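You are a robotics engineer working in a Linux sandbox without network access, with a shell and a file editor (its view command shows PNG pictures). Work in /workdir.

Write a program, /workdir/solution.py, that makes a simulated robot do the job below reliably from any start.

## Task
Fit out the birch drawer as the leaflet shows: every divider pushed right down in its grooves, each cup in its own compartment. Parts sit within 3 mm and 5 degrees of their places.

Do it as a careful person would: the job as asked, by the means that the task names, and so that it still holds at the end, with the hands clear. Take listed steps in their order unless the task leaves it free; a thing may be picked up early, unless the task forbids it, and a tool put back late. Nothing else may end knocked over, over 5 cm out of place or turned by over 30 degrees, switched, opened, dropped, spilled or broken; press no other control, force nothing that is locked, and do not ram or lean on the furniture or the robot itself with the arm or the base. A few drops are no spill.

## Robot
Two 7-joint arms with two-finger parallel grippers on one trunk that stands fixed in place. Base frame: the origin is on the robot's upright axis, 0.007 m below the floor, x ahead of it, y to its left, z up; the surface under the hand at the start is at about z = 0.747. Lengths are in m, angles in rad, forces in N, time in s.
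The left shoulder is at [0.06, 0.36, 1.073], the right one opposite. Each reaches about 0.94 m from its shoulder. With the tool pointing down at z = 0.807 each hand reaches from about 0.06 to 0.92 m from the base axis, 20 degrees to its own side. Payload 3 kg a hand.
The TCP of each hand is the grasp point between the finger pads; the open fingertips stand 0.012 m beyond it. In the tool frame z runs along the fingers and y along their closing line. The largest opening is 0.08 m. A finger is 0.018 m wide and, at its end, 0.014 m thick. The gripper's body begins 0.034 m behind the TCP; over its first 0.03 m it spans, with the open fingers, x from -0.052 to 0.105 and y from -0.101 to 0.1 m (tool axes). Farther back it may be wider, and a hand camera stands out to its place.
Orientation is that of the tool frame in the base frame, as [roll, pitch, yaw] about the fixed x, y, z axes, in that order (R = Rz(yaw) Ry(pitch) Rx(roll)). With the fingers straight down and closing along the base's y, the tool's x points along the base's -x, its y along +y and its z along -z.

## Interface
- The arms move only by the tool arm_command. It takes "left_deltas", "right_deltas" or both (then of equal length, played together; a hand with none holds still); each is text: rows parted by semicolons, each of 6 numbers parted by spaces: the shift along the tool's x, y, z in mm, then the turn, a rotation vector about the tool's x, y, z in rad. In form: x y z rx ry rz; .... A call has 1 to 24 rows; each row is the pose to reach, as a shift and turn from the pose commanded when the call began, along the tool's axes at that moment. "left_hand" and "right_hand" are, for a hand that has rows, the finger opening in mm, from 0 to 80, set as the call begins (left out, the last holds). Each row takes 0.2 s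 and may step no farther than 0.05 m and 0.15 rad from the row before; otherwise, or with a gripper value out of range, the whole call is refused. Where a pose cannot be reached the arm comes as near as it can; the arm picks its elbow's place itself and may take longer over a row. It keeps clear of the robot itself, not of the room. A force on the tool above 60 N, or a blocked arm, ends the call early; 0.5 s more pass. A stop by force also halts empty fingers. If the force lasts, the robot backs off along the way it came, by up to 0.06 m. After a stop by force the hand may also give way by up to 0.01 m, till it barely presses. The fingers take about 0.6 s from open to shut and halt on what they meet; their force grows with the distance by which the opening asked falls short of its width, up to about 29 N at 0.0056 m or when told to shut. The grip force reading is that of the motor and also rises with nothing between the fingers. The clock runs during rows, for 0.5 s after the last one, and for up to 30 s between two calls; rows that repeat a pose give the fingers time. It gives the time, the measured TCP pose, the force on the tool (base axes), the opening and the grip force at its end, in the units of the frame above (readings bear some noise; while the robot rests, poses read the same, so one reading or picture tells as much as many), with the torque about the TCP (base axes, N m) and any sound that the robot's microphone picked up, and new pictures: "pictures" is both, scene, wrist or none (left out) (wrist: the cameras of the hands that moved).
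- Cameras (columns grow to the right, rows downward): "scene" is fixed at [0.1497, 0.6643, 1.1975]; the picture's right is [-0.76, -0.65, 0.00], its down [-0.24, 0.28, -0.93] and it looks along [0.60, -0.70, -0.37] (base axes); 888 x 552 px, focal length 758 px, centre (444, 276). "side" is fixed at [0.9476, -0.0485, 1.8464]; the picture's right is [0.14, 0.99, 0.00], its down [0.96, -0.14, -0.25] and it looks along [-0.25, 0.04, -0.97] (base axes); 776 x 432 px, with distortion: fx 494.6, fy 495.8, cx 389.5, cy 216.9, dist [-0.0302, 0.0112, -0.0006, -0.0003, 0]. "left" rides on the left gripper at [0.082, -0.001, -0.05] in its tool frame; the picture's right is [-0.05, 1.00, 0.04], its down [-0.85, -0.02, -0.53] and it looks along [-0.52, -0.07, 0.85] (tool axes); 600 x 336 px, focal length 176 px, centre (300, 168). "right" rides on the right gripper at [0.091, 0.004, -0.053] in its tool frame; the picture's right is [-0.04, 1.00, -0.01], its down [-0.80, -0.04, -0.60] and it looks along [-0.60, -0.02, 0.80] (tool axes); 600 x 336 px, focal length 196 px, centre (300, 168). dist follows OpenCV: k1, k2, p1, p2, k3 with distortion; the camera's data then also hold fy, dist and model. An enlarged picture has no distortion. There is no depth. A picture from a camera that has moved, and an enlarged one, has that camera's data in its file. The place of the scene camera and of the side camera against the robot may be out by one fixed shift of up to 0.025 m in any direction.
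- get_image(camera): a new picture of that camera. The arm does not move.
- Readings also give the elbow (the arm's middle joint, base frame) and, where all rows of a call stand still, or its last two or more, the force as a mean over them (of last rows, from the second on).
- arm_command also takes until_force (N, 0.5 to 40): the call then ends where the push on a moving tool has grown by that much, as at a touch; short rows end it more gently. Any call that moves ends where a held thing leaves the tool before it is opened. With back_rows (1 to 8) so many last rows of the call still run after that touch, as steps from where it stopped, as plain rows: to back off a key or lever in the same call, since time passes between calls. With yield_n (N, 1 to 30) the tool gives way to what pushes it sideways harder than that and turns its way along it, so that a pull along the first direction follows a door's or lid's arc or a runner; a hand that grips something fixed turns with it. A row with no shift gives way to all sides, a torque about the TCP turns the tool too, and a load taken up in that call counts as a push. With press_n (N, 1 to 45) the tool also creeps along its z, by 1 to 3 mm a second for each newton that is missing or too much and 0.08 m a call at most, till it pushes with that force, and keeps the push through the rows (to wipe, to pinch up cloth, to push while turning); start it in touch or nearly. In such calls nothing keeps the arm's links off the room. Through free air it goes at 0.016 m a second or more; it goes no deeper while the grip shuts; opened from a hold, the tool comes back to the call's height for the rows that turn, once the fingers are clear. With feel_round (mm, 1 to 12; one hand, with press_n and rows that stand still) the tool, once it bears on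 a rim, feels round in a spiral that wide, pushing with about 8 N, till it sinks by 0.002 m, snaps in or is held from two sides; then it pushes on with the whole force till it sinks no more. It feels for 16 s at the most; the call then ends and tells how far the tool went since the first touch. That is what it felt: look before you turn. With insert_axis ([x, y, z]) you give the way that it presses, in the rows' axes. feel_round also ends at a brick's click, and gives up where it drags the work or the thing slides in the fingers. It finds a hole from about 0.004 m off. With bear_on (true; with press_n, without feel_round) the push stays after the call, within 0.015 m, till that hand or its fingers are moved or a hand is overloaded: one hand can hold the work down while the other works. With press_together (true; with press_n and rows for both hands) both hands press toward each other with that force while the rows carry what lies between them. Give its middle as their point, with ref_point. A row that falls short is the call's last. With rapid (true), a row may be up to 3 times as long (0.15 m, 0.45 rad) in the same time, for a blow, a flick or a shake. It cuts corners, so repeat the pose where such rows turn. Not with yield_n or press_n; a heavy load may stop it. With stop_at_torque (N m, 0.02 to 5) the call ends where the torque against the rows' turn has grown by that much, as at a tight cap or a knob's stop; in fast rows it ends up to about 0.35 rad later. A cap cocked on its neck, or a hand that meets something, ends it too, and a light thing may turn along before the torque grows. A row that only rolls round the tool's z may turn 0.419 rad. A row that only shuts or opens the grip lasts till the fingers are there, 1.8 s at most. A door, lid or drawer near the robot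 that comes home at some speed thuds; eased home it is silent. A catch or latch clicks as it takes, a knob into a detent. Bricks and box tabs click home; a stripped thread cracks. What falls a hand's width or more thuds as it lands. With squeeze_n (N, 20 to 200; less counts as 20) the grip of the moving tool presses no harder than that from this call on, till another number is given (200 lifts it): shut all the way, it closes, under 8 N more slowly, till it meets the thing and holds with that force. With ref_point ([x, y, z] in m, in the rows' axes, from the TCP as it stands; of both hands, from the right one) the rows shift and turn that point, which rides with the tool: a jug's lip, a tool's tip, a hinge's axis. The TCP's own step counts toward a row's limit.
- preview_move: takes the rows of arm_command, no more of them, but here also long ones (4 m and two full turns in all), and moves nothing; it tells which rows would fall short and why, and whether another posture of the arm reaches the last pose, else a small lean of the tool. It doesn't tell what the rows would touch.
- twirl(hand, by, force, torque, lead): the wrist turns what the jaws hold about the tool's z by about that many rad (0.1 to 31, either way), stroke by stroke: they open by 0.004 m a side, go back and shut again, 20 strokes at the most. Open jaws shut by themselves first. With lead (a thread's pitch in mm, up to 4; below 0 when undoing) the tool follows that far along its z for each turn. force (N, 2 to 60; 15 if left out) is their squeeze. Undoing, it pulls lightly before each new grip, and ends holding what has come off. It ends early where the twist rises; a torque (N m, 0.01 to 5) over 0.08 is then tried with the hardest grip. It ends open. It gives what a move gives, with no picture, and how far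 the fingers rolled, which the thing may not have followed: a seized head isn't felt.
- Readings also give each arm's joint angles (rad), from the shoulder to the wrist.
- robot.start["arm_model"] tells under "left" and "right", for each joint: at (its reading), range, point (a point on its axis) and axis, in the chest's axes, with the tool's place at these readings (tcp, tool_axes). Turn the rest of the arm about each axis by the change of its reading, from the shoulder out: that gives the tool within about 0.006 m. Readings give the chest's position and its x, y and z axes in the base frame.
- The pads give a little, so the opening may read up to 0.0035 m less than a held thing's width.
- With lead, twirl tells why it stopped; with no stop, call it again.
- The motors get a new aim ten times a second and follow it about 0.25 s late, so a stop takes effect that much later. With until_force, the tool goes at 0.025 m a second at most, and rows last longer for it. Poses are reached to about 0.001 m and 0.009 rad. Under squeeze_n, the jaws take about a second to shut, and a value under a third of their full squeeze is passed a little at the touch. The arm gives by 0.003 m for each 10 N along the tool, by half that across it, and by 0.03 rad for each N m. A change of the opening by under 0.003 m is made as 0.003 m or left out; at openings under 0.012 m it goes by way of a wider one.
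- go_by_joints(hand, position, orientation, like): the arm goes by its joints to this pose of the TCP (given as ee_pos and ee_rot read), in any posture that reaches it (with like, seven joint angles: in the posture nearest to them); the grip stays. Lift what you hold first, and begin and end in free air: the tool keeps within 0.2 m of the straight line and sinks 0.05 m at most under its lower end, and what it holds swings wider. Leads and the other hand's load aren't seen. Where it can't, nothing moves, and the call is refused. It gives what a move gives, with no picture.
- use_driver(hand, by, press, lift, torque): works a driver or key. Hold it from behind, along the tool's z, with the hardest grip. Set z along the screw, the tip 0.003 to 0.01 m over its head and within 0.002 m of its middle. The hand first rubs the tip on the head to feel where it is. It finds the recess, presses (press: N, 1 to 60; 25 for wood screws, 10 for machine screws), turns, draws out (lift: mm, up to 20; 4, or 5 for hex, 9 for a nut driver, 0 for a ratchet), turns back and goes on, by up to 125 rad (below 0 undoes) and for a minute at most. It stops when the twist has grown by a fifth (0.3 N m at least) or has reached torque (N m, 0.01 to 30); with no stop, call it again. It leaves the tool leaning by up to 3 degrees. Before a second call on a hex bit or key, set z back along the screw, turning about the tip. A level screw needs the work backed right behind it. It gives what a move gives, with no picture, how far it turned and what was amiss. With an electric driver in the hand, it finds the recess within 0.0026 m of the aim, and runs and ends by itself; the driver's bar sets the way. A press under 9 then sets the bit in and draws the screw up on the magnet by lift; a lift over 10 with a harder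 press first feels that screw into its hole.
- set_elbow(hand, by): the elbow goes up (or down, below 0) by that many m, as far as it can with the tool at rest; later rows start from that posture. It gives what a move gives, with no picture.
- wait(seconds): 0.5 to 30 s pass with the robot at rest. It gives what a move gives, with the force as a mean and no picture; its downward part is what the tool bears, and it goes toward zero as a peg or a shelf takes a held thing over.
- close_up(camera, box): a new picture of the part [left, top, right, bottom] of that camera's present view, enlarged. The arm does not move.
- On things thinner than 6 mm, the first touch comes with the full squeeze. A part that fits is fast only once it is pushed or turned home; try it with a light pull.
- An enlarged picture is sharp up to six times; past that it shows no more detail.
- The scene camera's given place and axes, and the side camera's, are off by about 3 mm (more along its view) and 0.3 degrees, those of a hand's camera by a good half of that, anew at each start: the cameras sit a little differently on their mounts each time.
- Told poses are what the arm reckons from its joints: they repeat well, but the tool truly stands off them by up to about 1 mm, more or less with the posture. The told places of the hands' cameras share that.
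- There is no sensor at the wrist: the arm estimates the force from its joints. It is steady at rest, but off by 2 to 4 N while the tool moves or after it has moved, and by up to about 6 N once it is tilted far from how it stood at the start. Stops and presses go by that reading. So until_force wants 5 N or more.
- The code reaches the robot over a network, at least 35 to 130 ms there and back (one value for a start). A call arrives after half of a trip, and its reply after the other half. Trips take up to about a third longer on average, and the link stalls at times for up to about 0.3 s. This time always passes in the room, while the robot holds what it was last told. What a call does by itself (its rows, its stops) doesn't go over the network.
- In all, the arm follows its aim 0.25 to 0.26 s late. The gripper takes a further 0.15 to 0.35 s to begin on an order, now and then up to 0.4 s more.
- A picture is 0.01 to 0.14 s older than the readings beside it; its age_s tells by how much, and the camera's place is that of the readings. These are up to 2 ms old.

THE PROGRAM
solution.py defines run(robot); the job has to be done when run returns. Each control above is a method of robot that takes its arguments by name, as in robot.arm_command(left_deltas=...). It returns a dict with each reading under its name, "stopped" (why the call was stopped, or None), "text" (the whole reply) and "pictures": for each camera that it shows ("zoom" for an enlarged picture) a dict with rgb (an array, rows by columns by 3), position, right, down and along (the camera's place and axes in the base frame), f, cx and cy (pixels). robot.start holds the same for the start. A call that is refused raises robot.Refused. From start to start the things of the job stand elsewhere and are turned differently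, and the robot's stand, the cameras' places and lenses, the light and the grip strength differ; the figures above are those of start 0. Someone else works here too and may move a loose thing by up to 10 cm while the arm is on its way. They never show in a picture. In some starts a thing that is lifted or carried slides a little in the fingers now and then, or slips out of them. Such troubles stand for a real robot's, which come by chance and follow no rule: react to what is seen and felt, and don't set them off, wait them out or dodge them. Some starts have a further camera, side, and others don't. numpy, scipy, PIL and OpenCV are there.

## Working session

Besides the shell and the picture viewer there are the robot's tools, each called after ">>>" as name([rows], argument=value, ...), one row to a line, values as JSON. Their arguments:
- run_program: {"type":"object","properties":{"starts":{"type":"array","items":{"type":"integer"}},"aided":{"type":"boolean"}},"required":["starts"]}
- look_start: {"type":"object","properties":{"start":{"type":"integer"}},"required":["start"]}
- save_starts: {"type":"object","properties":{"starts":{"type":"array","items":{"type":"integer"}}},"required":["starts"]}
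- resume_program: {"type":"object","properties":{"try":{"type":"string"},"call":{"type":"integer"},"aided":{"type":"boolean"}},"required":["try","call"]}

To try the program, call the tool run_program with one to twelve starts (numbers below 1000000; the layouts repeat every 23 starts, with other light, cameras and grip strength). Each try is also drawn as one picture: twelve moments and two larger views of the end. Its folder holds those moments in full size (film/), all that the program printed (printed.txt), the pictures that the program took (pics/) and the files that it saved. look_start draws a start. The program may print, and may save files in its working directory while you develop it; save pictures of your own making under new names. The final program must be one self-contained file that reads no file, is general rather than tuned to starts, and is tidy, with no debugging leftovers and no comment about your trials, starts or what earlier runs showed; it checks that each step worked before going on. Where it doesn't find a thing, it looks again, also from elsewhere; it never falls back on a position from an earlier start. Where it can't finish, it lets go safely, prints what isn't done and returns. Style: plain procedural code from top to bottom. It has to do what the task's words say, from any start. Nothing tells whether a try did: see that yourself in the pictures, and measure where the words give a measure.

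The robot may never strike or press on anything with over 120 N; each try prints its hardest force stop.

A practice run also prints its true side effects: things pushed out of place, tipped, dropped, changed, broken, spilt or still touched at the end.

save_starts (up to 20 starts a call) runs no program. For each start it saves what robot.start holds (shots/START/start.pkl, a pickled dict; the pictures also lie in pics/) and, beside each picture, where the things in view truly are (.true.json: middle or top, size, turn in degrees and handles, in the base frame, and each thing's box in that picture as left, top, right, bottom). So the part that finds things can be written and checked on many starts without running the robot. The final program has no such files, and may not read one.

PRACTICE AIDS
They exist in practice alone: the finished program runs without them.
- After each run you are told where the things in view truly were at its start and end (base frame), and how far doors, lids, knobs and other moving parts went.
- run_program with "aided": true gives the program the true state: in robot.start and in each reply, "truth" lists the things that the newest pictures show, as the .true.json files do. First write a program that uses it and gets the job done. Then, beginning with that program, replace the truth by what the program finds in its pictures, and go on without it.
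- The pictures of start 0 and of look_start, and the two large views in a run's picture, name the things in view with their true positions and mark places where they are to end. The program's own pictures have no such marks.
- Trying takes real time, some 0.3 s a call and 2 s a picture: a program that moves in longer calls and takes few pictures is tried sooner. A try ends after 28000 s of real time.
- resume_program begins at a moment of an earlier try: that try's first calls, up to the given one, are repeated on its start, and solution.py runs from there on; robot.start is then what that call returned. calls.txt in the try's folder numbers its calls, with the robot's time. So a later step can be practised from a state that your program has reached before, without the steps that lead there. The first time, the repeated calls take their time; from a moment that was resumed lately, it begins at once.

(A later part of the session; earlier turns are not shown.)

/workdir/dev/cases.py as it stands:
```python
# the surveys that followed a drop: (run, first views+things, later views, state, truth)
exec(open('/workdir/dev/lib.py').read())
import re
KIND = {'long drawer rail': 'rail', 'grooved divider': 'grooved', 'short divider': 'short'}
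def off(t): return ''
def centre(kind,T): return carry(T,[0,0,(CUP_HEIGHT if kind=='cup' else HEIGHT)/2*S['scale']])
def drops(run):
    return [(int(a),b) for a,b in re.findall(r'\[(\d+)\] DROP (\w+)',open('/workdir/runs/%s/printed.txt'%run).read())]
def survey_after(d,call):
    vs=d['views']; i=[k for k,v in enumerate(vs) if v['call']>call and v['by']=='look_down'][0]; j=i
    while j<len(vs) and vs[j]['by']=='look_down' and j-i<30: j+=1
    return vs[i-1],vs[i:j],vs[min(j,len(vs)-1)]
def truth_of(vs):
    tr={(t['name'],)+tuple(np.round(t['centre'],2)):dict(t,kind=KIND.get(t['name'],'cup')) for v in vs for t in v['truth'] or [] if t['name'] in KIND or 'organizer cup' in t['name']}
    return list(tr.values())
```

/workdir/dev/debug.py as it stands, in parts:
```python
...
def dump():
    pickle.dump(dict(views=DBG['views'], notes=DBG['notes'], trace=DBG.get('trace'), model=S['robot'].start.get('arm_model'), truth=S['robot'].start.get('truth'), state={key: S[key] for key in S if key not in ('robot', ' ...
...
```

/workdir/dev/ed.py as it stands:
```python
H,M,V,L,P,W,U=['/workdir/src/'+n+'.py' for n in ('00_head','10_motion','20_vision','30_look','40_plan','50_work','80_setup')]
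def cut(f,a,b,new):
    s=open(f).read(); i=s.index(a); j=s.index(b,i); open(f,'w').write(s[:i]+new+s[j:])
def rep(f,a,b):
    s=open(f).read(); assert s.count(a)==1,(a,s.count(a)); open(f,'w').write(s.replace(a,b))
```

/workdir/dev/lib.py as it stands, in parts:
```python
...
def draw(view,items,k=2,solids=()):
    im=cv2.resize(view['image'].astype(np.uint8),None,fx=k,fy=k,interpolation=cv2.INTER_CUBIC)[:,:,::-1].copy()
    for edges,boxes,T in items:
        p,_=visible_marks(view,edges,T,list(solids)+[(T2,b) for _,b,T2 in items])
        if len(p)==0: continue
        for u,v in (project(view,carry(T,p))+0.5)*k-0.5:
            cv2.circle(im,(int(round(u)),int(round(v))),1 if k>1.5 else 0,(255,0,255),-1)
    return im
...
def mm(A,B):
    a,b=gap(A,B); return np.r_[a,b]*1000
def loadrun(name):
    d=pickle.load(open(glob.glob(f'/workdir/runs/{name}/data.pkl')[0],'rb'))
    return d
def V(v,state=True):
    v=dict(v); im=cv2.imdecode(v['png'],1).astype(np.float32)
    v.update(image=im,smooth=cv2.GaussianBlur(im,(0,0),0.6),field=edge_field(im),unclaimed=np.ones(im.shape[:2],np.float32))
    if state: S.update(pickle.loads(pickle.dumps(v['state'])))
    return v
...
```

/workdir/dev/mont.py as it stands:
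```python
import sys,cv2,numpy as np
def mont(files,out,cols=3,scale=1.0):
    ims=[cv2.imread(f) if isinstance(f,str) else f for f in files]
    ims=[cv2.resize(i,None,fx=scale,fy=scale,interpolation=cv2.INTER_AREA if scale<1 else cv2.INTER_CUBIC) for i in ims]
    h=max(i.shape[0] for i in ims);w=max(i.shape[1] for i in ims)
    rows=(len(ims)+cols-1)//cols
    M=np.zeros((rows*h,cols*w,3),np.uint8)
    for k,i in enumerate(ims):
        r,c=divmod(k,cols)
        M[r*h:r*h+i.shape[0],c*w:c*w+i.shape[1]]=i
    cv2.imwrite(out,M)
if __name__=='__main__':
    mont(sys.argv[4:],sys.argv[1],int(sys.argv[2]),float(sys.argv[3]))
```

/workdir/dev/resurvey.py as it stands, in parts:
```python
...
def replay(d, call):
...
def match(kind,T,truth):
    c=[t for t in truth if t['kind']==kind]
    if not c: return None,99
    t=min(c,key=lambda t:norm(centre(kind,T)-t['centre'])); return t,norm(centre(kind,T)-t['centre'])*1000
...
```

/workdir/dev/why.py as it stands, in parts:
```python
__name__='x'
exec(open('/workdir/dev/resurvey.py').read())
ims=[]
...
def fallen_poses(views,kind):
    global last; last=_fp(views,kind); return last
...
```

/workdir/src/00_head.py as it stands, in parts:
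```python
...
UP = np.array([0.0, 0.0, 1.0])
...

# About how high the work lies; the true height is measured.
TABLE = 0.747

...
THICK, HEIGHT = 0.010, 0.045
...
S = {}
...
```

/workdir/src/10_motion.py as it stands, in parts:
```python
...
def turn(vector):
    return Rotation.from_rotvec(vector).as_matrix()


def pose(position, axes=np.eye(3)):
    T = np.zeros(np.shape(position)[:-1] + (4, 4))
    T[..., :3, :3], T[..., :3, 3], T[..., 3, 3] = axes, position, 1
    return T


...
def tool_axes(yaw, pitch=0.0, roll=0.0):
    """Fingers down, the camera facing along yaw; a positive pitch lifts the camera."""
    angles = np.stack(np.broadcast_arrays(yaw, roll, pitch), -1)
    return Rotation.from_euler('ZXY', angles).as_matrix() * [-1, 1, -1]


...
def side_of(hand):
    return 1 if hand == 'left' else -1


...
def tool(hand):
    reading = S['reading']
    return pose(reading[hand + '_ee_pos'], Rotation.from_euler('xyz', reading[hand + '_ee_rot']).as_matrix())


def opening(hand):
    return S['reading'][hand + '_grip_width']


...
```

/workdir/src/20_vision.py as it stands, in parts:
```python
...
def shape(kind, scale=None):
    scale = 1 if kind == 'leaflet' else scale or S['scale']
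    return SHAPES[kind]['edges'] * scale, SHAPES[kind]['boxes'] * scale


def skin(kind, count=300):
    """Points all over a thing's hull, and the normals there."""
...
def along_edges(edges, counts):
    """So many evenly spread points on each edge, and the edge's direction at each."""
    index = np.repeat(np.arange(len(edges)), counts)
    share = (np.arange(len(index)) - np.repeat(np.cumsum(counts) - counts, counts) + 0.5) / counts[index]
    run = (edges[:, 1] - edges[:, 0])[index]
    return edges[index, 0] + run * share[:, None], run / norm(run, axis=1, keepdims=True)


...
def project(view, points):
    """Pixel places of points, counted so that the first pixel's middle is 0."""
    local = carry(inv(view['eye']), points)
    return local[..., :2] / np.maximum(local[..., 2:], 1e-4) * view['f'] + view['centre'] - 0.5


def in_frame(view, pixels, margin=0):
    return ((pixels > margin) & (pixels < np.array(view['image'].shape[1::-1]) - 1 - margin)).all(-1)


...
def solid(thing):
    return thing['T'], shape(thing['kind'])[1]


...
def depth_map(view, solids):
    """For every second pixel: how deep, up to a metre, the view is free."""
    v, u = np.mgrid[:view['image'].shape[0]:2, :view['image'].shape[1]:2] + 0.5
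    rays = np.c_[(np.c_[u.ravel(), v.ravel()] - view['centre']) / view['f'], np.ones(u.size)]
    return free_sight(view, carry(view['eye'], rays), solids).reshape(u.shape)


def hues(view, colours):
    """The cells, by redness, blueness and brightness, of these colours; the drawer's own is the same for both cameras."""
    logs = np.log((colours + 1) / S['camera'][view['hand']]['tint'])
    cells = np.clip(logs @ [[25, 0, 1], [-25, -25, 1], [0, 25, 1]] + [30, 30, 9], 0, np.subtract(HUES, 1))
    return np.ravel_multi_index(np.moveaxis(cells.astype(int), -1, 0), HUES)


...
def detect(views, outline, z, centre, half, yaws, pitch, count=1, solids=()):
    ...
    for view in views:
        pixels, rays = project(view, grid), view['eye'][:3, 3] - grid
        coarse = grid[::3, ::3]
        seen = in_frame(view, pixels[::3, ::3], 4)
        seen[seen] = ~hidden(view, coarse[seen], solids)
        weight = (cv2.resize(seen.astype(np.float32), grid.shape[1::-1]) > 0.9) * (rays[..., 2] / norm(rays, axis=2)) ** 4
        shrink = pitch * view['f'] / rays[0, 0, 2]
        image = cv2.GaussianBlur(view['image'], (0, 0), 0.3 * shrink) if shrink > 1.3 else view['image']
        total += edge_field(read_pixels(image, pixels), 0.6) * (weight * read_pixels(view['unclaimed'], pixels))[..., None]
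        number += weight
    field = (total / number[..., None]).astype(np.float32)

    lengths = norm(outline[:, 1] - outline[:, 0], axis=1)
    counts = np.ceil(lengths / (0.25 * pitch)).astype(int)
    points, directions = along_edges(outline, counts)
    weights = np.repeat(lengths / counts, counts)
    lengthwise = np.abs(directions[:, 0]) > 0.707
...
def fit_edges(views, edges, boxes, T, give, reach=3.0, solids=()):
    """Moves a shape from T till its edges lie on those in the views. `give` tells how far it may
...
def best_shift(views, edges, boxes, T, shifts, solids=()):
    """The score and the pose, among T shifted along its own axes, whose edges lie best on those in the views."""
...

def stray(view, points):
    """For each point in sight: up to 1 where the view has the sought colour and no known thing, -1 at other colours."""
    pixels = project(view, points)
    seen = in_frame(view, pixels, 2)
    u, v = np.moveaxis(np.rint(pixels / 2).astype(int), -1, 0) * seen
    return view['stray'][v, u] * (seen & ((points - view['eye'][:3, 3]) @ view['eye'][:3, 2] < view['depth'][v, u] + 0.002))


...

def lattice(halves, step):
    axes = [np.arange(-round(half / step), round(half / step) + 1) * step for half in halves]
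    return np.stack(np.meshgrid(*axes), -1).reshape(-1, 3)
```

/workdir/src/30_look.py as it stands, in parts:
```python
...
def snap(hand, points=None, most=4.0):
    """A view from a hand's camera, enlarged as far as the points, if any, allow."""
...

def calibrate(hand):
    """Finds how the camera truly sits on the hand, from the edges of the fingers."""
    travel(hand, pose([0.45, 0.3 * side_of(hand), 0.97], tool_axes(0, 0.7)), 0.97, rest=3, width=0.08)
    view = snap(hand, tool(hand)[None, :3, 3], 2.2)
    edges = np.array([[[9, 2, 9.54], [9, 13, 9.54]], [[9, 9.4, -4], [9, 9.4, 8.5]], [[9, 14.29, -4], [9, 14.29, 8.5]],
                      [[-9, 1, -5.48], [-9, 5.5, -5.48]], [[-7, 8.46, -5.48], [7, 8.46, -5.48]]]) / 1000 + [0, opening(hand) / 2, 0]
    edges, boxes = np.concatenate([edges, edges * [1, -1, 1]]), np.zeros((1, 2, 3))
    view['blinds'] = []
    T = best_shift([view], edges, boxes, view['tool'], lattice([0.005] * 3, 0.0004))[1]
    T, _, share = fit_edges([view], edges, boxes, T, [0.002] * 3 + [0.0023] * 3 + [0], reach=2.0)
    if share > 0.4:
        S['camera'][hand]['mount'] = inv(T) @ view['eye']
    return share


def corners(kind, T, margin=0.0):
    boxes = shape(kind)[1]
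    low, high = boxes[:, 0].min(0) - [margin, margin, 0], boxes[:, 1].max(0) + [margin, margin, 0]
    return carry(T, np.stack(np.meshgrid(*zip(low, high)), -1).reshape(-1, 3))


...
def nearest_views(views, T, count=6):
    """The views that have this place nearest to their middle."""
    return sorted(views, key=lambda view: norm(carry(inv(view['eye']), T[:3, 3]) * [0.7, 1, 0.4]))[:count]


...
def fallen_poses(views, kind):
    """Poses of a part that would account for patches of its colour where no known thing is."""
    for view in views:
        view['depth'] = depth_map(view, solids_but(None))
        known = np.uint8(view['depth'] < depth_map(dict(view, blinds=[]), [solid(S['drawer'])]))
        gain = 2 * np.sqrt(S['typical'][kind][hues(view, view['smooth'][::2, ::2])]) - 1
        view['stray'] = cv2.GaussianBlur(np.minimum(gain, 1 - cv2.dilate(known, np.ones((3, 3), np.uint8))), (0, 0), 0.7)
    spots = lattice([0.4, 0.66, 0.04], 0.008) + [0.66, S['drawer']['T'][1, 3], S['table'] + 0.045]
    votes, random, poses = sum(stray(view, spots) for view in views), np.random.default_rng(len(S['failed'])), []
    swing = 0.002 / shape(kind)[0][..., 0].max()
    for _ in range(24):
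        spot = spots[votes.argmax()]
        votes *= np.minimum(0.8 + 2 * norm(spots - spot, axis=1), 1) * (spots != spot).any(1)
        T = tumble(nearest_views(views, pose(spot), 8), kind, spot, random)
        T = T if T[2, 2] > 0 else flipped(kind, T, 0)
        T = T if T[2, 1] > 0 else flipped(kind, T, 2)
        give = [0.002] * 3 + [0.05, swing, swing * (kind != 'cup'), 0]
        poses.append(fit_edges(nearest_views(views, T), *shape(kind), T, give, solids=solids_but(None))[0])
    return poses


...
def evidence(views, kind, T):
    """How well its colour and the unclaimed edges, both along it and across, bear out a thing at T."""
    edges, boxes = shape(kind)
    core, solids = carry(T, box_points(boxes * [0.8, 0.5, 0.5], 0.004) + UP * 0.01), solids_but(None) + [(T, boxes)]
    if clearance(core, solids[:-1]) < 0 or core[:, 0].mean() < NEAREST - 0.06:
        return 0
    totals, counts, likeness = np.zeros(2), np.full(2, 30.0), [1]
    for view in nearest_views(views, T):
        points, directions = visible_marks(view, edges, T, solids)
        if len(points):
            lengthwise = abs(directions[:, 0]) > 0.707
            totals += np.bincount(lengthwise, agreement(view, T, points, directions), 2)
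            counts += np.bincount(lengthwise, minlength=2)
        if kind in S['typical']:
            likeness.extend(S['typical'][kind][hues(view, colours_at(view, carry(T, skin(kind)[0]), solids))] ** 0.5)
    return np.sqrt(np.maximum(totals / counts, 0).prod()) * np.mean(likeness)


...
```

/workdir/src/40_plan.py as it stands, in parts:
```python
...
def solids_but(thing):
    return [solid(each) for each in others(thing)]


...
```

```bash
cd /workdir; cat > /tmp/t.py <<'P'
exec(open('/workdir/dev/lib.py').read())
for r in sorted(glob.glob('/workdir/runs/0[34][2456]_start1[1-4]*')):
    try: d=loadrun(r.split('/')[-1])
    except Exception: continue
    out=[]
    for v in [v for v in d['views'] if v['by']=='calibrate']:
        view=V(v); hand=v['hand']
        edges = np.array([[[9, 2, 9.54], [9, 13, 9.54]], [[9, 9.4, -4], [9, 9.4, 8.5]], [[9, 14.29, -4], [9, 14.29, 8.5]],
                      [[-9, 1, -5.48], [-9, 5.5, -5.48]], [[-7, 8.46, -5.48], [7, 8.46, -5.48]]]) / 1000 + [0, v['width'] / 2, 0]
        edges, boxes = np.concatenate([edges, edges * [1, -1, 1]]), np.zeros((1, 2, 3))
        view['blinds'] = []
        T = best_shift([view], edges, boxes, view['tool'], lattice([0.007] * 3, 0.0005) * [1, 1, 2] @ S['camera'][hand]['told'][:3, :3].T)[1]
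        T, _, share = fit_edges([view], edges, boxes, T, [0.002] * 3 + [0.0023] * 3 + [0], reach=2.0)
        out.append('%.2f %s'%(share,mm(S['camera'][hand]['told'],inv(T)@view['eye'])[:3].round(1)))
    print(r[-12:],out)
P
python3 /tmp/t.py
```

```text
034_start115 ['1.00 [-0.9 -0.7 -2.2]']
034_start116 ['1.00 [ 0.9  0.2 -1.4]']
034_start117 ['0.94 [-0.8 -0.7  3. ]']
034_start118 ['0.96 [-2.2  0.1  1.1]']
034_start119 ['0.96 [0.3 0.3 1.9]']
034_start120 ['0.97 [ 0.7 -0.5 -1.7]']
035_start115 ['1.00 [-0.9 -0.7 -2.2]', '0.95 [-1.4 -0.2 -0.2]']
035_start116 ['1.00 [ 0.9  0.2 -1.4]', '0.94 [-2.  -1.   1.1]']
036_start117 ['0.94 [-0.8 -0.7  3. ]', '0.89 [ 0.3 -0.8  1.7]']
036_start118 ['0.92 [-2.2  0.1  1.1]', '0.94 [-0.4 -2.4 -4.1]']
036_start119 ['0.96 [0.3 0.3 1.9]', '0.96 [-1.7  0.5 -4. ]']
036_start120 ['0.98 [ 0.7 -0.4 -1.7]', '0.97 [-0.7 -1.6 -0.3]']
036_start121 ['0.98 [-0.7  0.5  0.2]', '0.99 [-2.  -0.4  1.6]']
036_start122 ['0.97 [-0.2  0.2 -5.6]', '0.58 [-3.9 -2.6  1.1]']
036_start123 ['0.98 [-0.5 -0.4 -0.5]', '0.94 [-2.4  1.4  0.7]']
036_start124 ['0.99 [-1.9 -0.3 -2.3]', '0.97 [-0.2 -0.4  2.4]']
036_start125 ['0.90 [-2.3 -1.6  2.6]', '0.99 [-1.7  1.   3.2]']
036_start126 ['0.99 [-1.1  0.5 -0.1]', '0.99 [-1.2 -2.9 -2.1]']
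042_start138 ['0.92 [-0.6 -0.7 -0.9]', '0.97 [-1.4  0.2  1.4]']
042_start139 ['0.99 [ 0.7 -0.4 -6.3]', '0.99 [-0.8 -0.5  0.7]']
042_start140 ['0.99 [ 0.4 -1.   0. ]', '0.97 [-2.9 -0.4  1.3]']
042_start141 ['0.88 [ 0.4 -2.   5.8]', '0.97 [-1.6 -0.7  3.2]']
042_start142 ['0.93 [-2.1 -1.1 -1.7]', '0.94 [-2.  -1.5  1.7]']
042_start149 ['0.99 [ 0.1 -0.3 -0.7]', '0.97 [-0.3 -0.3  3.1]']
```

```bash
cd /workdir; cat > /tmp/e.py <<'P'
exec(open('/workdir/dev/ed.py').read())
cut(L,"def calibrate(","def corners(",'''def calibrate(hand):
    """Finds how the camera truly sits on the hand, from the edges of the fingers."""
    told, fits = S['camera'][hand]['told'], []
    for y in (0.3, 0.2, 0.36):
        travel(hand, pose([0.45, y * side_of(hand), 0.97], tool_axes(0, 0.7)), 0.97, rest=3, width=0.08)
        view = dict(snap(hand, tool(hand)[None, :3, 3], 2.2), blinds=[])
        edges = FINGER_EDGES + [0, opening(hand) / 2, 0]
        fingers = np.concatenate([edges, edges * [1, -1, 1]]), np.zeros((1, 2, 3))
        for depth in np.arange(-10, 11) / 1000:
            T = best_shift([view], *fingers, view['tool'], (lattice([0.007, 0.007, 0], 0.0003) + UP * depth) @ told[:3, :3].T)[1]
            T, _, share = fit_edges([view], *fingers, T, [0.002] * 3 + [0.0023] * 3 + [0], reach=2.0)
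            fits.append((share, inv(T) @ view['eye']))
        share, S['camera'][hand]['mount'] = max(fits + [(0.5, told)], key=lambda fit: fit[0])
        if share > 0.8:
            break
    return share


''')
rep(H,"""
# About how high""","""
# The edges of a shut finger that its camera sees, in the tool's axes.
FINGER_EDGES = np.array([[[9, 2, 9.54], [9, 13, 9.54]], [[9, 9.4, -4], [9, 9.4, 8.5]], [[9, 14.29, -4], [9, 14.29, 8.5]],
                         [[-9, 1, -5.48], [-9, 5.5, -5.48]], [[-7, 8.46, -5.48], [7, 8.46, -5.48]]]) / 1000

# About how high""")
P
python3 /tmp/e.py; cat > /tmp/t.py <<'P'
exec(open('/workdir/dev/lib.py').read())
def travel(*a,**k): pass
for r in sorted(glob.glob('/workdir/runs/0[34][256]_start1[1-4]*')):
    d=loadrun(r.split('/')[-1]); out=[]
    for v in [v for v in d['views'] if v['by']=='calibrate']:
        view=V(v); hand=v['hand']; snap=lambda *a: view; tool=lambda h: v['tool']; opening=lambda h: v['width']
        share=calibrate(hand)
        out.append('%.2f %s'%(share,mm(S['camera'][hand]['told'],S['camera'][hand]['mount'])[:3].round(1)))
    print(r[-3:],*out,end=' | ')
P
export OMP_NUM_THREADS=1 OPENBLAS_NUM_THREADS=1; python3 /tmp/t.py
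```

```text
115 1.00 [-0.9 -0.7 -2.2] 0.96 [-1.4 -0.2 -0.2] | 116 1.00 [ 0.9  0.2 -1.4] 0.97 [-2.  -1.   1.1] | 117 0.95 [-0.8 -0.7  3. ] 0.89 [ 0.3 -0.8  1.7] | 118 0.95 [-2.2  0.1  1.1] 0.98 [-0.3 -2.4 -4.1] | 119 0.97 [0.3 0.3 1.9] 0.97 [-1.7  0.5 -4. ] | 120 0.98 [ 0.7 -0.4 -1.7] 0.97 [-0.7 -1.6 -0.3] | 121 0.98 [-0.7  0.5  0.2] 0.99 [-2.  -0.4  1.6] | 122 0.97 [-0.2  0.2 -5.6] 0.96 [-2.  -0.5  4.9] | 123 0.98 [-0.5 -0.4 -0.5] 0.94 [-2.4  1.4  0.7] | 124 0.99 [-1.9 -0.3 -2.3] 0.97 [-0.2 -0.4  2.4] | 125 1.00 [-2.3 -1.5  2.4] 0.99 [-1.7  1.   3.2] | 126 0.99 [-1.1  0.5 -0.1] 1.00 [-1.2 -2.9 -2.1] | 138 0.92 [-0.6 -0.7 -0.9] 0.97 [-1.4  0.2  1.4] | 139 1.00 [ 0.6 -0.4 -6.3] 0.99 [-0.8 -0.5  0.7] | 140 0.99 [ 0.4 -1.   0. ] 0.97 [-2.9 -0.4  1.3] | 141 0.88 [ 0.4 -2.   5.8] 0.98 [-1.6 -0.7  3.2] | 142 0.93 [-2.1 -1.1 -1.7] 0.94 [-2.  -1.5  1.7] | 149 0.99 [ 0.1 -0.3 -0.7] 0.97 [-0.3 -0.3  3.1] | 
```

```bash
cd /workdir; cat > dev/cache.py <<'P'
# caches the state just before the search for fallen parts
__name__='x'
exec(open('/workdir/dev/resurvey.py').read())
class Done(Exception): pass
def standing_poses(views,kind,*a):
    global got; got=views,kind; raise Done
for a in sys.argv[1:]:
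    run,*c=a.split(':'); d=loadrun(run)
    for call,kind in [(int(x),'') for x in c] or drops(run):
        try: replay(d,call); continue
        except Done: views,kind=got
        raw=survey_after(d,call)[1]
        for r,view in zip(raw,views):
            r['unclaimed']=view['unclaimed'].astype(bool); r['depth']=depth_map(view, solids_but(None)).astype(np.float32)
            r['known']=r['depth'] < depth_map(dict(view, blinds=[]), [solid(S['drawer'])]).astype(np.float32)
        pickle.dump(dict(S=dict(S),kind=kind,truth=truth_of(raw),views=[{k:v for k,v in r.items() if k not in('state','truth')} for r in raw]),open('/workdir/dev/cache/%s_%d.pkl'%(run,call),'wb'))
P
mkdir -p dev/cache; df -h /workdir | tail -1; export OMP_NUM_THREADS=1 OPENBLAS_NUM_THREADS=1; (python3 dev/cache.py 042_start141 042_start140 042_start142 > /tmp/o1 2>&1 &  python3 dev/cache.py 042_start138 042_start139 042_start149 >/tmp/o2 2>&1; wait); cat /tmp/o1 /tmp/o2; ls -la dev/cache | head -5
```

```text
/dev/vda        252G  6.5G   75G   8% /
total 368588
drwxr-xr-x 2 agent agent     4096 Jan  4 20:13 .
drwxr-xr-x 3 agent agent     4096 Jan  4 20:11 ..
-rw-r--r-- 1 agent agent 22916770 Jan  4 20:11 042_start138_182.pkl
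-rw-r--r-- 1 agent agent 22823396 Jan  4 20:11 042_start138_43.pkl
```

```bash
cd /workdir; cat > /tmp/e.py <<'P'
exec(open('/workdir/dev/ed.py').read())
cut(V,"def stray(","def lattice(",'''def read_chart(view, chart, points):
    """What a chart of every second pixel holds for each point; 0 for those out of sight."""
    pixels = project(view, points)
    seen = in_frame(view, pixels, 2)
    u, v = np.moveaxis(np.rint(pixels / 2).astype(int), -1, 0) * seen
    return view[chart][v, u] * (seen & ((points - view['eye'][:3, 3]) @ view['eye'][:3, 2] < view['depth'][v, u] + 0.002))


def cover(views, points, normals, marks, poses):
    """For each of many poses of a thing: how well its skin covers the stray colour, and its marks the stray edges."""
    axes, total = poses[:, :3, :3].swapaxes(1, 2), 0
    points, marks, normals = points @ axes + poses[:, None, :3, 3], marks @ axes + poses[:, None, :3, 3], normals @ axes
    for view in views:
        rays = view['eye'][:3, 3] - points
        total += (np.maximum((rays * normals).sum(2), 0) / norm(rays, axis=2) ** 3 * read_chart(view, 'stray colour', points)).mean(1)
        total += EW * read_chart(view, 'stray edges', marks).mean(1)
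    return total


def tumble(views, kind, spot, random):
    """A random search about a spot, from coarse to fine, for the pose with the best cover."""
    (points, normals), edges = skin(kind), shape(kind)[0]
    lengths = np.cumsum(norm(edges[:, 1] - edges[:, 0], axis=1))
    marks = along_edges(edges, np.diff(np.rint(200 * lengths / lengths[-1]), prepend=0).astype(int))[0]
    middle = pose(UP * points[:, 2].max() / 2)
    turning = np.minimum(0.025 / norm((points - middle[:3, 3])[:, None] * (1 - np.eye(3)), axis=2).max(0), 0.7)
    angles = random.uniform(-1, 1, (1200, 3)) * [np.pi, 2 * turning[1], np.pi]
    poses = pose(np.tile(spot, (1200, 1)), Rotation.from_euler('ZYX', angles).as_matrix()) @ inv(middle)
    for spread in 0.75 ** np.arange(13):
        poses[:, 2, 3] = np.maximum(poses[:, 2, 3], S['table'] - (poses[:, 2, :3] @ points.T).min(1))
        best = poses[np.argsort(-cover(views, points, normals, marks, poses))[:10]]
        shifts, spins = random.normal(0, spread, (2, 200, 3))
        poses = best[np.arange(200) % 10] @ middle @ pose(shifts * (0.008 + np.ptp(points, axis=0) / 8), turn(spins * turning)) @ inv(middle)
    return best[0]
EW, POWER = 2, 0.5


''')
rep(L,"2 * np.sqrt(S['typical'][kind][hues(view, view['smooth'][::2, ::2])]) - 1","2 * S['typical'][kind][hues(view, view['smooth'][::2, ::2])] ** POWER - 1")
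rep(L,"""        view['stray'] = cv2""","""        view['stray edges'] = cv2.GaussianBlur(norm(view['field'], axis=2) ** 2, (0, 0), 1.5)[::2, ::2]
        view['stray colour'] = cv2""")
P
python3 /tmp/e.py; cat > dev/ft.py <<'P'
# ft.py 'settings' PART/OF [glob] : fallen search on the cached cases
args=sys.argv[1:] if 'sys' in dir() else __import__('sys').argv[1:]
__name__='x'
exec(open('/workdir/dev/resurvey.py').read())
def depth_map(view,solids): return view['d0'] if len(solids)>1 else view['d0']+view['known']
def load(f):
    c=pickle.load(open(f,'rb')); S.clear(); S.update(c['S']); views=[]
    for r in c['views']:
        v=V(r,False); v['d0']=r['depth']; v['unclaimed']=r['unclaimed'].astype(np.float32); v['field']*=v['unclaimed'][...,None]; views.append(v)
    return views,c['kind'],c['truth']
exec(args[0]); a,b=map(int,args[1].split('/'))
for f in sorted(glob.glob('/workdir/dev/cache/*%s*.pkl'%(args[2] if args[2:] else '')))[a::b]:
    views,kind,truth=load(f); t0=time.time(); poses=fallen_poses(views,kind)
    res=[]
    for T in poses:
        t,e=match(kind,T,truth); tilt=np.degrees(np.arccos(abs(T[2,2])))-min(t['tilt'],180-t['tilt']); res.append((evidence(views,kind,T),e,tilt))
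    good=[r for r in res if r[1]<4 and abs(r[2])<6]
    print(f.split('start')[1][:-4].ljust(8),kind.ljust(8),'ev %.2f err %5.1f tilt %3.0f'%max(res),'good %2d'%len(good),'near %.2f'%max([r[0] for r in res if r not in good and r[1]<30]+[0]),'far %.2f'%max([r[0] for r in res if r[1]>30]+[0]),'%.0fs'%(time.time()-t0),flush=True)
P
cat > dev/ft.sh <<'P'
#!/bin/bash
export OMP_NUM_THREADS=1 OPENBLAS_NUM_THREADS=1; cd /workdir
python3 dev/ft.py "$1" 0/2 $2 > /tmp/o1 2>&1 & python3 dev/ft.py "$1" 1/2 $2 > /tmp/o2 2>&1; wait; cat /tmp/o1 /tmp/o2 | sort
P
chmod +x dev/ft.sh; dev/ft.sh "EW=3"
```

```text
                                                    ~~~~~~~~~~~~^^^^^^^^^^^^
                                                    ~~~~~~~~~~~~^^^^^^^^^^^^
                               ^^^^^
                               ^^^^^
                           ~~~^^^^^^^^^^^^^^^^^^^^^^^^^^^^^^^^^^^^^^
                           ~~~^^^^^^^^^^^^^^^^^^^^^^^^^^^^^^^^^^^^^^
    views,kind,truth=load(f); t0=time.time(); poses=fallen_poses(views,kind)
    views,kind,truth=load(f); t0=time.time(); poses=fallen_poses(views,kind)
    votes, random, poses = sum(stray(view, spots) for view in views), np.random.default_rng(len(S['failed'])), []
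    votes, random, poses = sum(stray(view, spots) for view in views), np.random.default_rng(len(S['failed'])), []
    votes, random, poses = sum(stray(view, spots) for view in views), np.random.default_rng(len(S['failed'])), []
    votes, random, poses = sum(stray(view, spots) for view in views), np.random.default_rng(len(S['failed'])), []
  File "/workdir/dev/ft.py", line 13, in <module>
  File "/workdir/dev/ft.py", line 13, in <module>
  File "/workdir/src/30_look.py", line 239, in <genexpr>
  File "/workdir/src/30_look.py", line 239, in <genexpr>
  File "/workdir/src/30_look.py", line 239, in fallen_poses
  File "/workdir/src/30_look.py", line 239, in fallen_poses
NameError: name 'stray' is not defined. Did you mean: 'strain'?
NameError: name 'stray' is not defined. Did you mean: 'strain'?
Traceback (most recent call last):
Traceback (most recent call last):
```

```bash
cd /workdir; sed -i "s/sum(stray(view, spots) for/sum(read_chart(view, 'stray colour', spots) for/" src/30_look.py; dev/ft.sh "EW=3"; dev/ft.sh "EW=6;POWER=1"
```

```text
                                                     ~^^^^^
                                                     ~^^^^^
                     ~~~~^^^
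                     ~~~~^^^
    c=pickle.load(open(f,'rb')); S.clear(); S.update(c['S']); views=[]
    c=pickle.load(open(f,'rb')); S.clear(); S.update(c['S']); views=[]
    views,kind,truth=load(f); t0=time.time(); poses=fallen_poses(views,kind)
    views,kind,truth=load(f); t0=time.time(); poses=fallen_poses(views,kind)
  File "/workdir/dev/ft.py", line 13, in <module>
  File "/workdir/dev/ft.py", line 13, in <module>
  File "/workdir/dev/ft.py", line 7, in load
  File "/workdir/dev/ft.py", line 7, in load
138_182  grooved  ev 0.09 err 229.4 tilt -29 good  0 near 0.00 far 0.09 38s
138_43   rail     ev 0.27 err   0.7 tilt   1 good 17 near 0.14 far 0.00 39s
138_552  short    ev 0.48 err   0.2 tilt  -1 good  5 near 0.01 far 0.10 36s
139_226  grooved  ev 0.43 err   1.2 tilt  -1 good  8 near 0.00 far 0.04 37s
139_59   rail     ev 0.39 err   1.4 tilt  -1 good  5 near 0.25 far 0.00 38s
139_646  short    ev 0.40 err   1.9 tilt  -0 good  6 near 0.03 far 0.04 35s
140_431  grooved  ev 0.28 err   1.1 tilt  -0 good  7 near 0.00 far 0.09 36s
140_44   rail     ev 0.39 err   0.6 tilt  -1 good 23 near 0.00 far 0.00 37s
141_83   rail     ev 0.08 err  12.8 tilt  -3 good  7 near 0.08 far 0.00 36s
142_200  grooved  ev 0.43 err   1.6 tilt  -1 good 14 near 0.00 far 0.12 36s
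142_50   rail     ev 0.32 err   0.7 tilt   0 good 17 near 0.20 far 0.00 37s
142_527  short    ev 0.51 err   0.9 tilt  -0 good 24 near 0.00 far 0.00 34s
142_978  cup      ev 0.36 err   1.5 tilt  -1 good 14 near 0.00 far 0.04 36s
149_466  grooved  ev 0.41 err   1.2 tilt  -1 good 16 near 0.00 far 0.01 37s
149_57   rail     ev 0.35 err   1.5 tilt  -1 good 12 near 0.24 far 0.00 37s
149_842  short    ev 0.39 err   0.6 tilt  -1 good 20 near 0.27 far 0.05 35s
Traceback (most recent call last):
Traceback (most recent call last):
TypeError: list indices must be integers or slices, not str
TypeError: list indices must be integers or slices, not str
Still running in the background as job /tmp/bash_jobs.1000/fabaed53c040 (pid 10861).
```

```bash
sleep 45; cd /workdir; ls dev/cache; tail -22 /tmp/bash_jobs.1000/fabaed53c040/stdout
```

```text
042_start138_182.pkl
042_start138_43.pkl
042_start138_552.pkl
042_start139_226.pkl
042_start139_59.pkl
042_start139_646.pkl
042_start140_431.pkl
042_start140_44.pkl
042_start141_83.pkl
042_start142_200.pkl
042_start142_50.pkl
042_start142_527.pkl
042_start142_978.pkl
042_start149_466.pkl
042_start149_57.pkl
042_start149_842.pkl
69cup.pkl
69grooved.pkl
69short.pkl
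70cup.pkl
70short.pkl
71cup.pkl
71grooved.pkl
71rail.pkl
71short.pkl
72grooved.pkl
72rail.pkl
72short.pkl
74rail.pkl
75cup.pkl
75short.pkl
76cup.pkl
76grooved.pkl
76short.pkl
77cup.pkl
77short.pkl
78rail.pkl
79grooved.pkl
80cup.pkl
80grooved.pkl
80short.pkl
  File "/workdir/dev/ft.py", line 7, in load
  File "/workdir/dev/ft.py", line 7, in load
138_182  grooved  ev 0.11 err 238.4 tilt  30 good  0 near 0.00 far 0.11 40s
138_43   rail     ev 0.27 err   0.6 tilt   1 good 19 near 0.21 far 0.00 41s
138_552  short    ev 0.48 err   0.2 tilt  -1 good  6 near 0.05 far 0.05 36s
139_226  grooved  ev 0.43 err   1.2 tilt  -1 good  9 near 0.00 far 0.16 38s
139_59   rail     ev 0.25 err   2.8 tilt -15 good  0 near 0.25 far 0.07 41s
139_646  short    ev 0.40 err   1.9 tilt  -0 good  6 near 0.23 far 0.00 38s
140_431  grooved  ev 0.28 err   1.1 tilt  -0 good  9 near 0.00 far 0.09 38s
140_44   rail     ev 0.39 err   0.6 tilt  -1 good 23 near 0.00 far 0.00 41s
141_83   rail     ev 0.16 err   6.1 tilt -15 good  4 near 0.16 far 0.03 39s
142_200  grooved  ev 0.43 err   1.6 tilt  -1 good 16 near 0.07 far 0.12 38s
142_50   rail     ev 0.32 err   0.7 tilt   0 good 23 near 0.19 far 0.00 39s
142_527  short    ev 0.51 err   0.9 tilt  -0 good 24 near 0.00 far 0.00 35s
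142_978  cup      ev 0.37 err   2.9 tilt   1 good 13 near 0.06 far 0.05 35s
149_466  grooved  ev 0.41 err   1.3 tilt  -0 good 16 near 0.00 far 0.07 36s
149_57   rail     ev 0.35 err   1.5 tilt  -1 good 17 near 0.21 far 0.00 37s
149_842  short    ev 0.39 err   0.6 tilt  -1 good 20 near 0.27 far 0.00 35s
Traceback (most recent call last):
Traceback (most recent call last):
TypeError: list indices must be integers or slices, not str
TypeError: list indices must be integers or slices, not str
```

```bash
cd /workdir; rm dev/cache/[678]*.pkl; cat > /tmp/t.py <<'P'
import sys; sys.argv=['','0','0/1','nothing']
exec(open('/workdir/dev/ft.py').read())
d=loadrun('042_start138'); T=[t for t in survey_after(d,182)[2]['state']['things'] if t['T'][2,2]<0.9][0]['T']
views,kind,truth=load('/workdir/dev/cache/042_start138_182.pkl')
_t=tumble; seeds=[]
def tumble(views,kind,spot,random): seeds.append(spot); return T
fallen_poses(views,kind); print(((np.array(seeds)-centre(kind,T))*1000).round().astype(int).tolist()); print(evidence(views,kind,T))
(points, normals), edges = skin(kind), shape(kind)[0]
lengths = np.cumsum(norm(edges[:, 1] - edges[:, 0], axis=1))
marks = along_edges(edges, np.diff(np.rint(200 * lengths / lengths[-1]), prepend=0).astype(int))[0]
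vs=nearest_views(views,T,8)
def terms(T):
    global EW
    k=EW; EW=0; a=cover(vs,points,normals,marks,T[None])[0]; EW=1; b=cover(vs,points,normals,marks,T[None])[0]-a; EW=k; return '%.2f %.2f'%(a,b)
print('true',terms(T))
for EW in (3,10,30):
    for i in range(5):
        F=_t(vs,kind,centre(kind,T)+np.random.normal(0,0.01,3),np.random.default_rng(i)); print(EW,(centre(kind,F)-centre(kind,T))*1000,terms(F))
P
python3 /tmp/t.py
```

```text
[[-70, 171, -30], [-6, 179, -30], [-86, 179, -30], [122, -117, -38], [-62, -141, -30], [18, 179, -30], [-78, 171, -30], [114, 147, -38], [122, -117, -46], [82, 627, -54], [34, -141, -54], [-6, 635, -54], [-62, -141, -38], [114, 75, -30], [26, 163, -46], [162, -21, -46], [-78, 171, -38], [34, -141, -22], [106, 627, -54], [-134, 643, -54], [122, -125, -46], [114, 147, -30], [82, 227, -46], [186, 27, -54]]
0.011783217075105691
true -8.18 0.64
3 [ 39.5986 -95.5604  23.0951] 4.77 0.61
3 [  68.1804 -109.4672   -1.5065] 7.14 0.62
3 [ 33.4308 194.9615 -14.1019] 1.10 0.36
3 [ 42.2989 -55.224   -2.0766] 0.36 0.43
3 [ 35.7499 109.1557 -16.9327] 0.39 0.30
10 [ 28.1332 -98.8071  14.9375] 5.01 0.73
10 [ 40.6052 -96.9968  12.1235] 5.03 0.66
10 [-16.022  159.8467   7.3672] 6.98 0.41
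10 [-35.859  144.8685   0.9684] 2.69 0.44
10 [  18.192  -101.1457   12.1985] 4.67 0.72
30 [ 23.8071 -62.6484 -18.2516] -5.40 0.99
30 [  -4.9096 -108.4745  -24.0554] -2.09 1.09
30 [ 34.9711 -61.8484 -33.3469] -5.40 1.07
30 [ 25.2162 -91.768    8.5289] 1.48 0.90
30 [  -6.6603 -101.98     -5.5757] -0.75 0.98
```

```bash
cd /workdir; python3 - <<'P'
s=open('/tmp/t.py').read()
s=s.replace("_t=tumble;","""r=np.random.default_rng(0); R=Rotation.from_euler('ZYX',np.c_[np.radians(155)+r.normal(0,.1,20000),r.uniform(-.5,.5,20000),r.uniform(-1.5,1.5,20000)]).as_matrix()
R=R[abs(np.degrees(np.arccos(R[:,2,2]))-64)<0.7]; Ts=pose(np.tile([0.658,0.143,0.789],(len(R),1)),R)@pose(-UP*HEIGHT/2*S['scale'])
T=max(Ts,key=lambda T:evidence(views,kind,T)); T=fit_edges(nearest_views(views, T), *shape(kind), T, [0.002]*3+[.05,.03,.03,0], solids=solids_but(None))[0]; print(T)
_t=tumble;""")
s+='''
ims=[]
for v in vs[:3]:
    ims+=[draw(v,[(*shape(kind),T)],1),cv2.resize(np.dstack([(v['stray colour']*127+128).astype(np.uint8)]*3),v['image'].shape[1::-1]),cv2.resize(np.dstack([(v['stray edges']*500).clip(0,255).astype(np.uint8)]*3),v['image'].shape[1::-1])]
mont([cv2.resize(i,None,fx=0.8,fy=0.8,interpolation=cv2.INTER_AREA) for i in ims],'/workdir/dev/a.png',3)
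'''
open('/tmp/t.py','w').write(s)
P
python3 /tmp/t.py
```

```text
[[-0.8625  0.0537 -0.5032  0.6676]
 [ 0.3994 -0.5382 -0.7422  0.1583]
 [-0.3107 -0.8411  0.4427  0.7792]
 [ 0.      0.      0.      1.    ]]
[[-53, 8, -13], [11, 16, -13], [-69, 16, -13], [139, -280, -21], [-45, -304, -13], [35, 16, -13], [-61, 8, -13], [131, -16, -21], [139, -280, -29], [99, 464, -37], [51, -304, -37], [11, 472, -37], [-45, -304, -21], [131, -88, -13], [43, 0, -29], [179, -184, -29], [-61, 8, -21], [51, -304, -5], [123, 464, -37], [-117, 480, -37], [139, -288, -29], [131, -16, -13], [99, 64, -29], [203, -136, -37]]
0.28268685680722344
true 11.27 0.79
3 [-19.3631  13.7756 -11.0775] 14.27 0.43
3 [-20.1365  13.7345  -9.803 ] 14.26 0.45
3 [-23.0963  13.3812  -8.7175] 14.07 0.44
3 [-20.533   14.4689 -10.7419] 14.21 0.45
3 [-22.9328  14.0456  -7.4378] 14.06 0.46
10 [-21.9587  13.2575  -8.2829] 14.12 0.47
10 [-21.6651  13.629  -10.4255] 14.10 0.47
10 [-21.0979  13.4431 -12.9224] 14.20 0.45
10 [-19.7431  14.6618  -8.0422] 14.09 0.47
10 [-21.8287  13.7455  -8.9444] 14.05 0.47
30 [-0.5633  0.8178  2.3329] 11.38 0.79
30 [-3.1823 15.5258 -2.712 ] 12.16 0.57
30 [-3.1124 13.4452 -3.1317] 12.48 0.56
30 [-0.3224  1.0402  2.1076] 12.05 0.73
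30 [-1.0342  1.0241  2.0214] 11.72 0.78
```

View /workdir/dev/a.png

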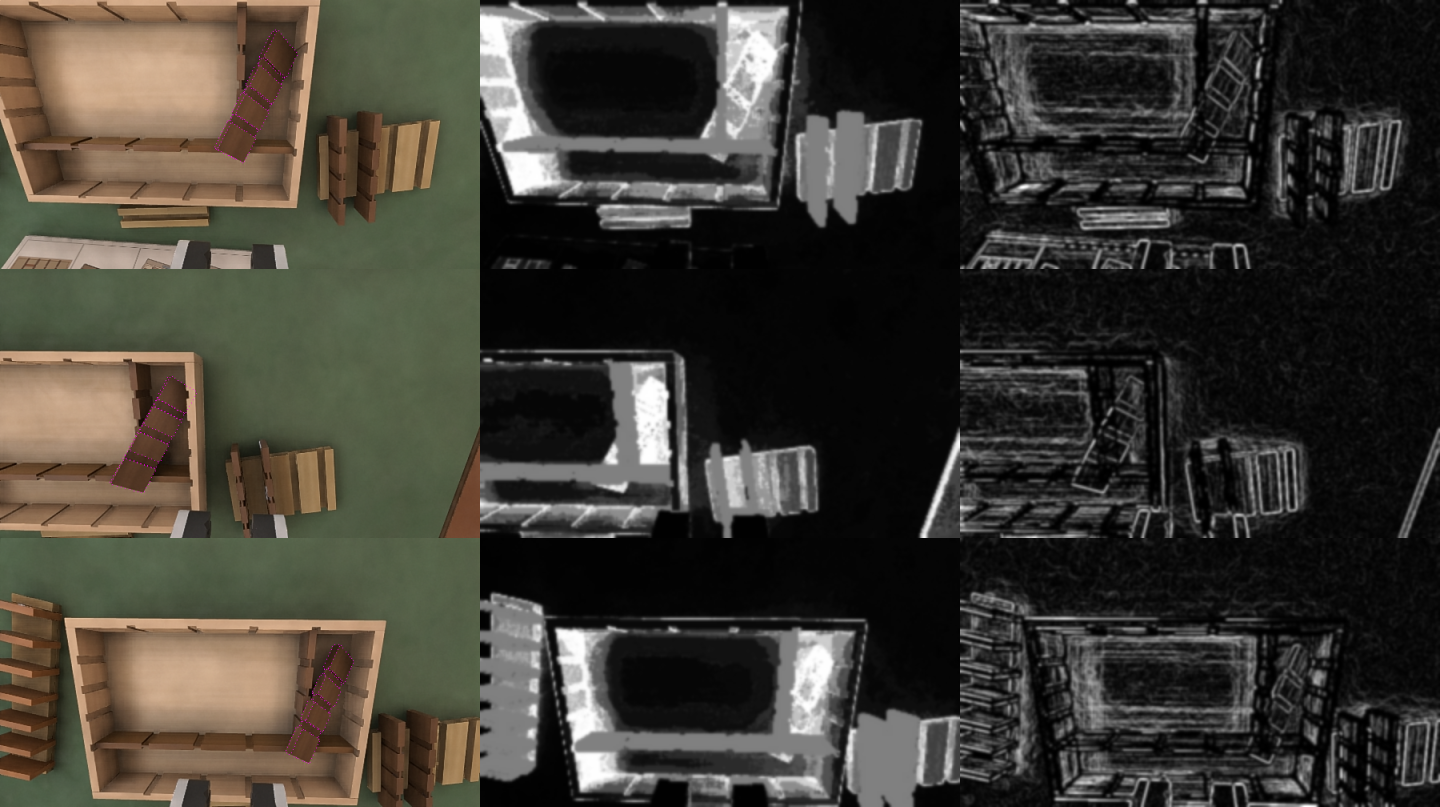

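```bash
cd /workdir; cat > /tmp/e.py <<'P'
exec(open('/workdir/dev/ed.py').read())
cut(V,"def cover(","def tumble(",'''def cover(views, points, normals, marks, poses):
    """For each of many poses of a thing: how well its skin covers the stray colour, and how well its marks the stray edges."""
    axes, colour = poses[:, :3, :3].swapaxes(1, 2), 0
    points, marks, normals = points @ axes + poses[:, None, :3, 3], marks @ axes + poses[:, None, :3, 3], normals @ axes
    for view in views:
        rays = view['eye'][:3, 3] - points
        colour += np.maximum((rays * normals).sum(2), 0) / norm(rays, axis=2) ** 3 * read_chart(view, 'stray colour', points)
    return np.c_[colour.mean(1), sum(read_chart(view, 'stray edges', marks) for view in views).mean(1)]


''')
rep(V,"def tumble(views, kind, spot, random):","def tumble(views, kind, spot, weights, random):")
rep(V,"marks, poses))[:10]]","marks, poses) @ weights)[:10]]")
rep(V,"EW, POWER = 2, 0.5\n","")
rep(L," ** POWER - 1"," ** 0.5 - 1")
rep(L,"""        view['stray edges'] = cv2.GaussianBlur(norm(view['field'], axis=2) ** 2, (0, 0), 1.5)[::2, ::2]
""","""        view['stray edges'] = np.subtract(*(cv2.GaussianBlur(norm(view['field'], axis=2), (0, 0), blur)[::2, ::2] for blur in (1.5, 6)))
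""")
rep(L,"for _ in range(24):\n        spot","for weight in (3, 20, 100) * 12:\n        spot")
rep(L,"kind, spot, random)","kind, spot, [1, weight], random)")
rep(L,"* np.mean(likeness)","* min(1.6 * np.mean(likeness), 1)")
P
python3 /tmp/e.py; dev/ft.sh "0"
```

```text
138_182  grooved  ev 0.18 err 230.2 tilt -32 good  0 near 0.00 far 0.18 59s
138_43   rail     ev 0.30 err   0.6 tilt   1 good  9 near 0.22 far 0.00 59s
138_552  short    ev 0.50 err   0.2 tilt  -1 good  6 near 0.05 far 0.29 55s
139_226  grooved  ev 0.46 err   0.8 tilt  -1 good  8 near 0.29 far 0.25 56s
139_59   rail     ev 0.56 err   1.4 tilt  -1 good  7 near 0.35 far 0.06 55s
139_646  short    ev 0.42 err   1.9 tilt  -0 good  7 near 0.19 far 0.10 52s
140_431  grooved  ev 0.37 err   1.1 tilt  -0 good  9 near 0.01 far 0.19 54s
140_44   rail     ev 0.45 err   0.6 tilt  -1 good 33 near 0.00 far 0.00 59s
141_83   rail     ev 0.15 err  12.2 tilt  -3 good  2 near 0.15 far 0.13 54s
142_200  grooved  ev 0.47 err   1.6 tilt  -1 good 19 near 0.00 far 0.20 53s
142_50   rail     ev 0.44 err   0.7 tilt   0 good 21 near 0.20 far 0.36 58s
142_527  short    ev 0.53 err   0.6 tilt  -0 good 36 near 0.00 far 0.00 54s
142_978  cup      ev 0.40 err   1.7 tilt  -0 good 15 near 0.13 far 0.08 50s
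149_466  grooved  ev 0.45 err   1.2 tilt  -1 good 19 near 0.00 far 0.14 55s
149_57   rail     ev 0.42 err   1.5 tilt  -1 good 13 near 0.31 far 0.00 63s
149_842  short    ev 0.40 err   0.4 tilt  -1 good 14 near 0.32 far 0.05 59s
```

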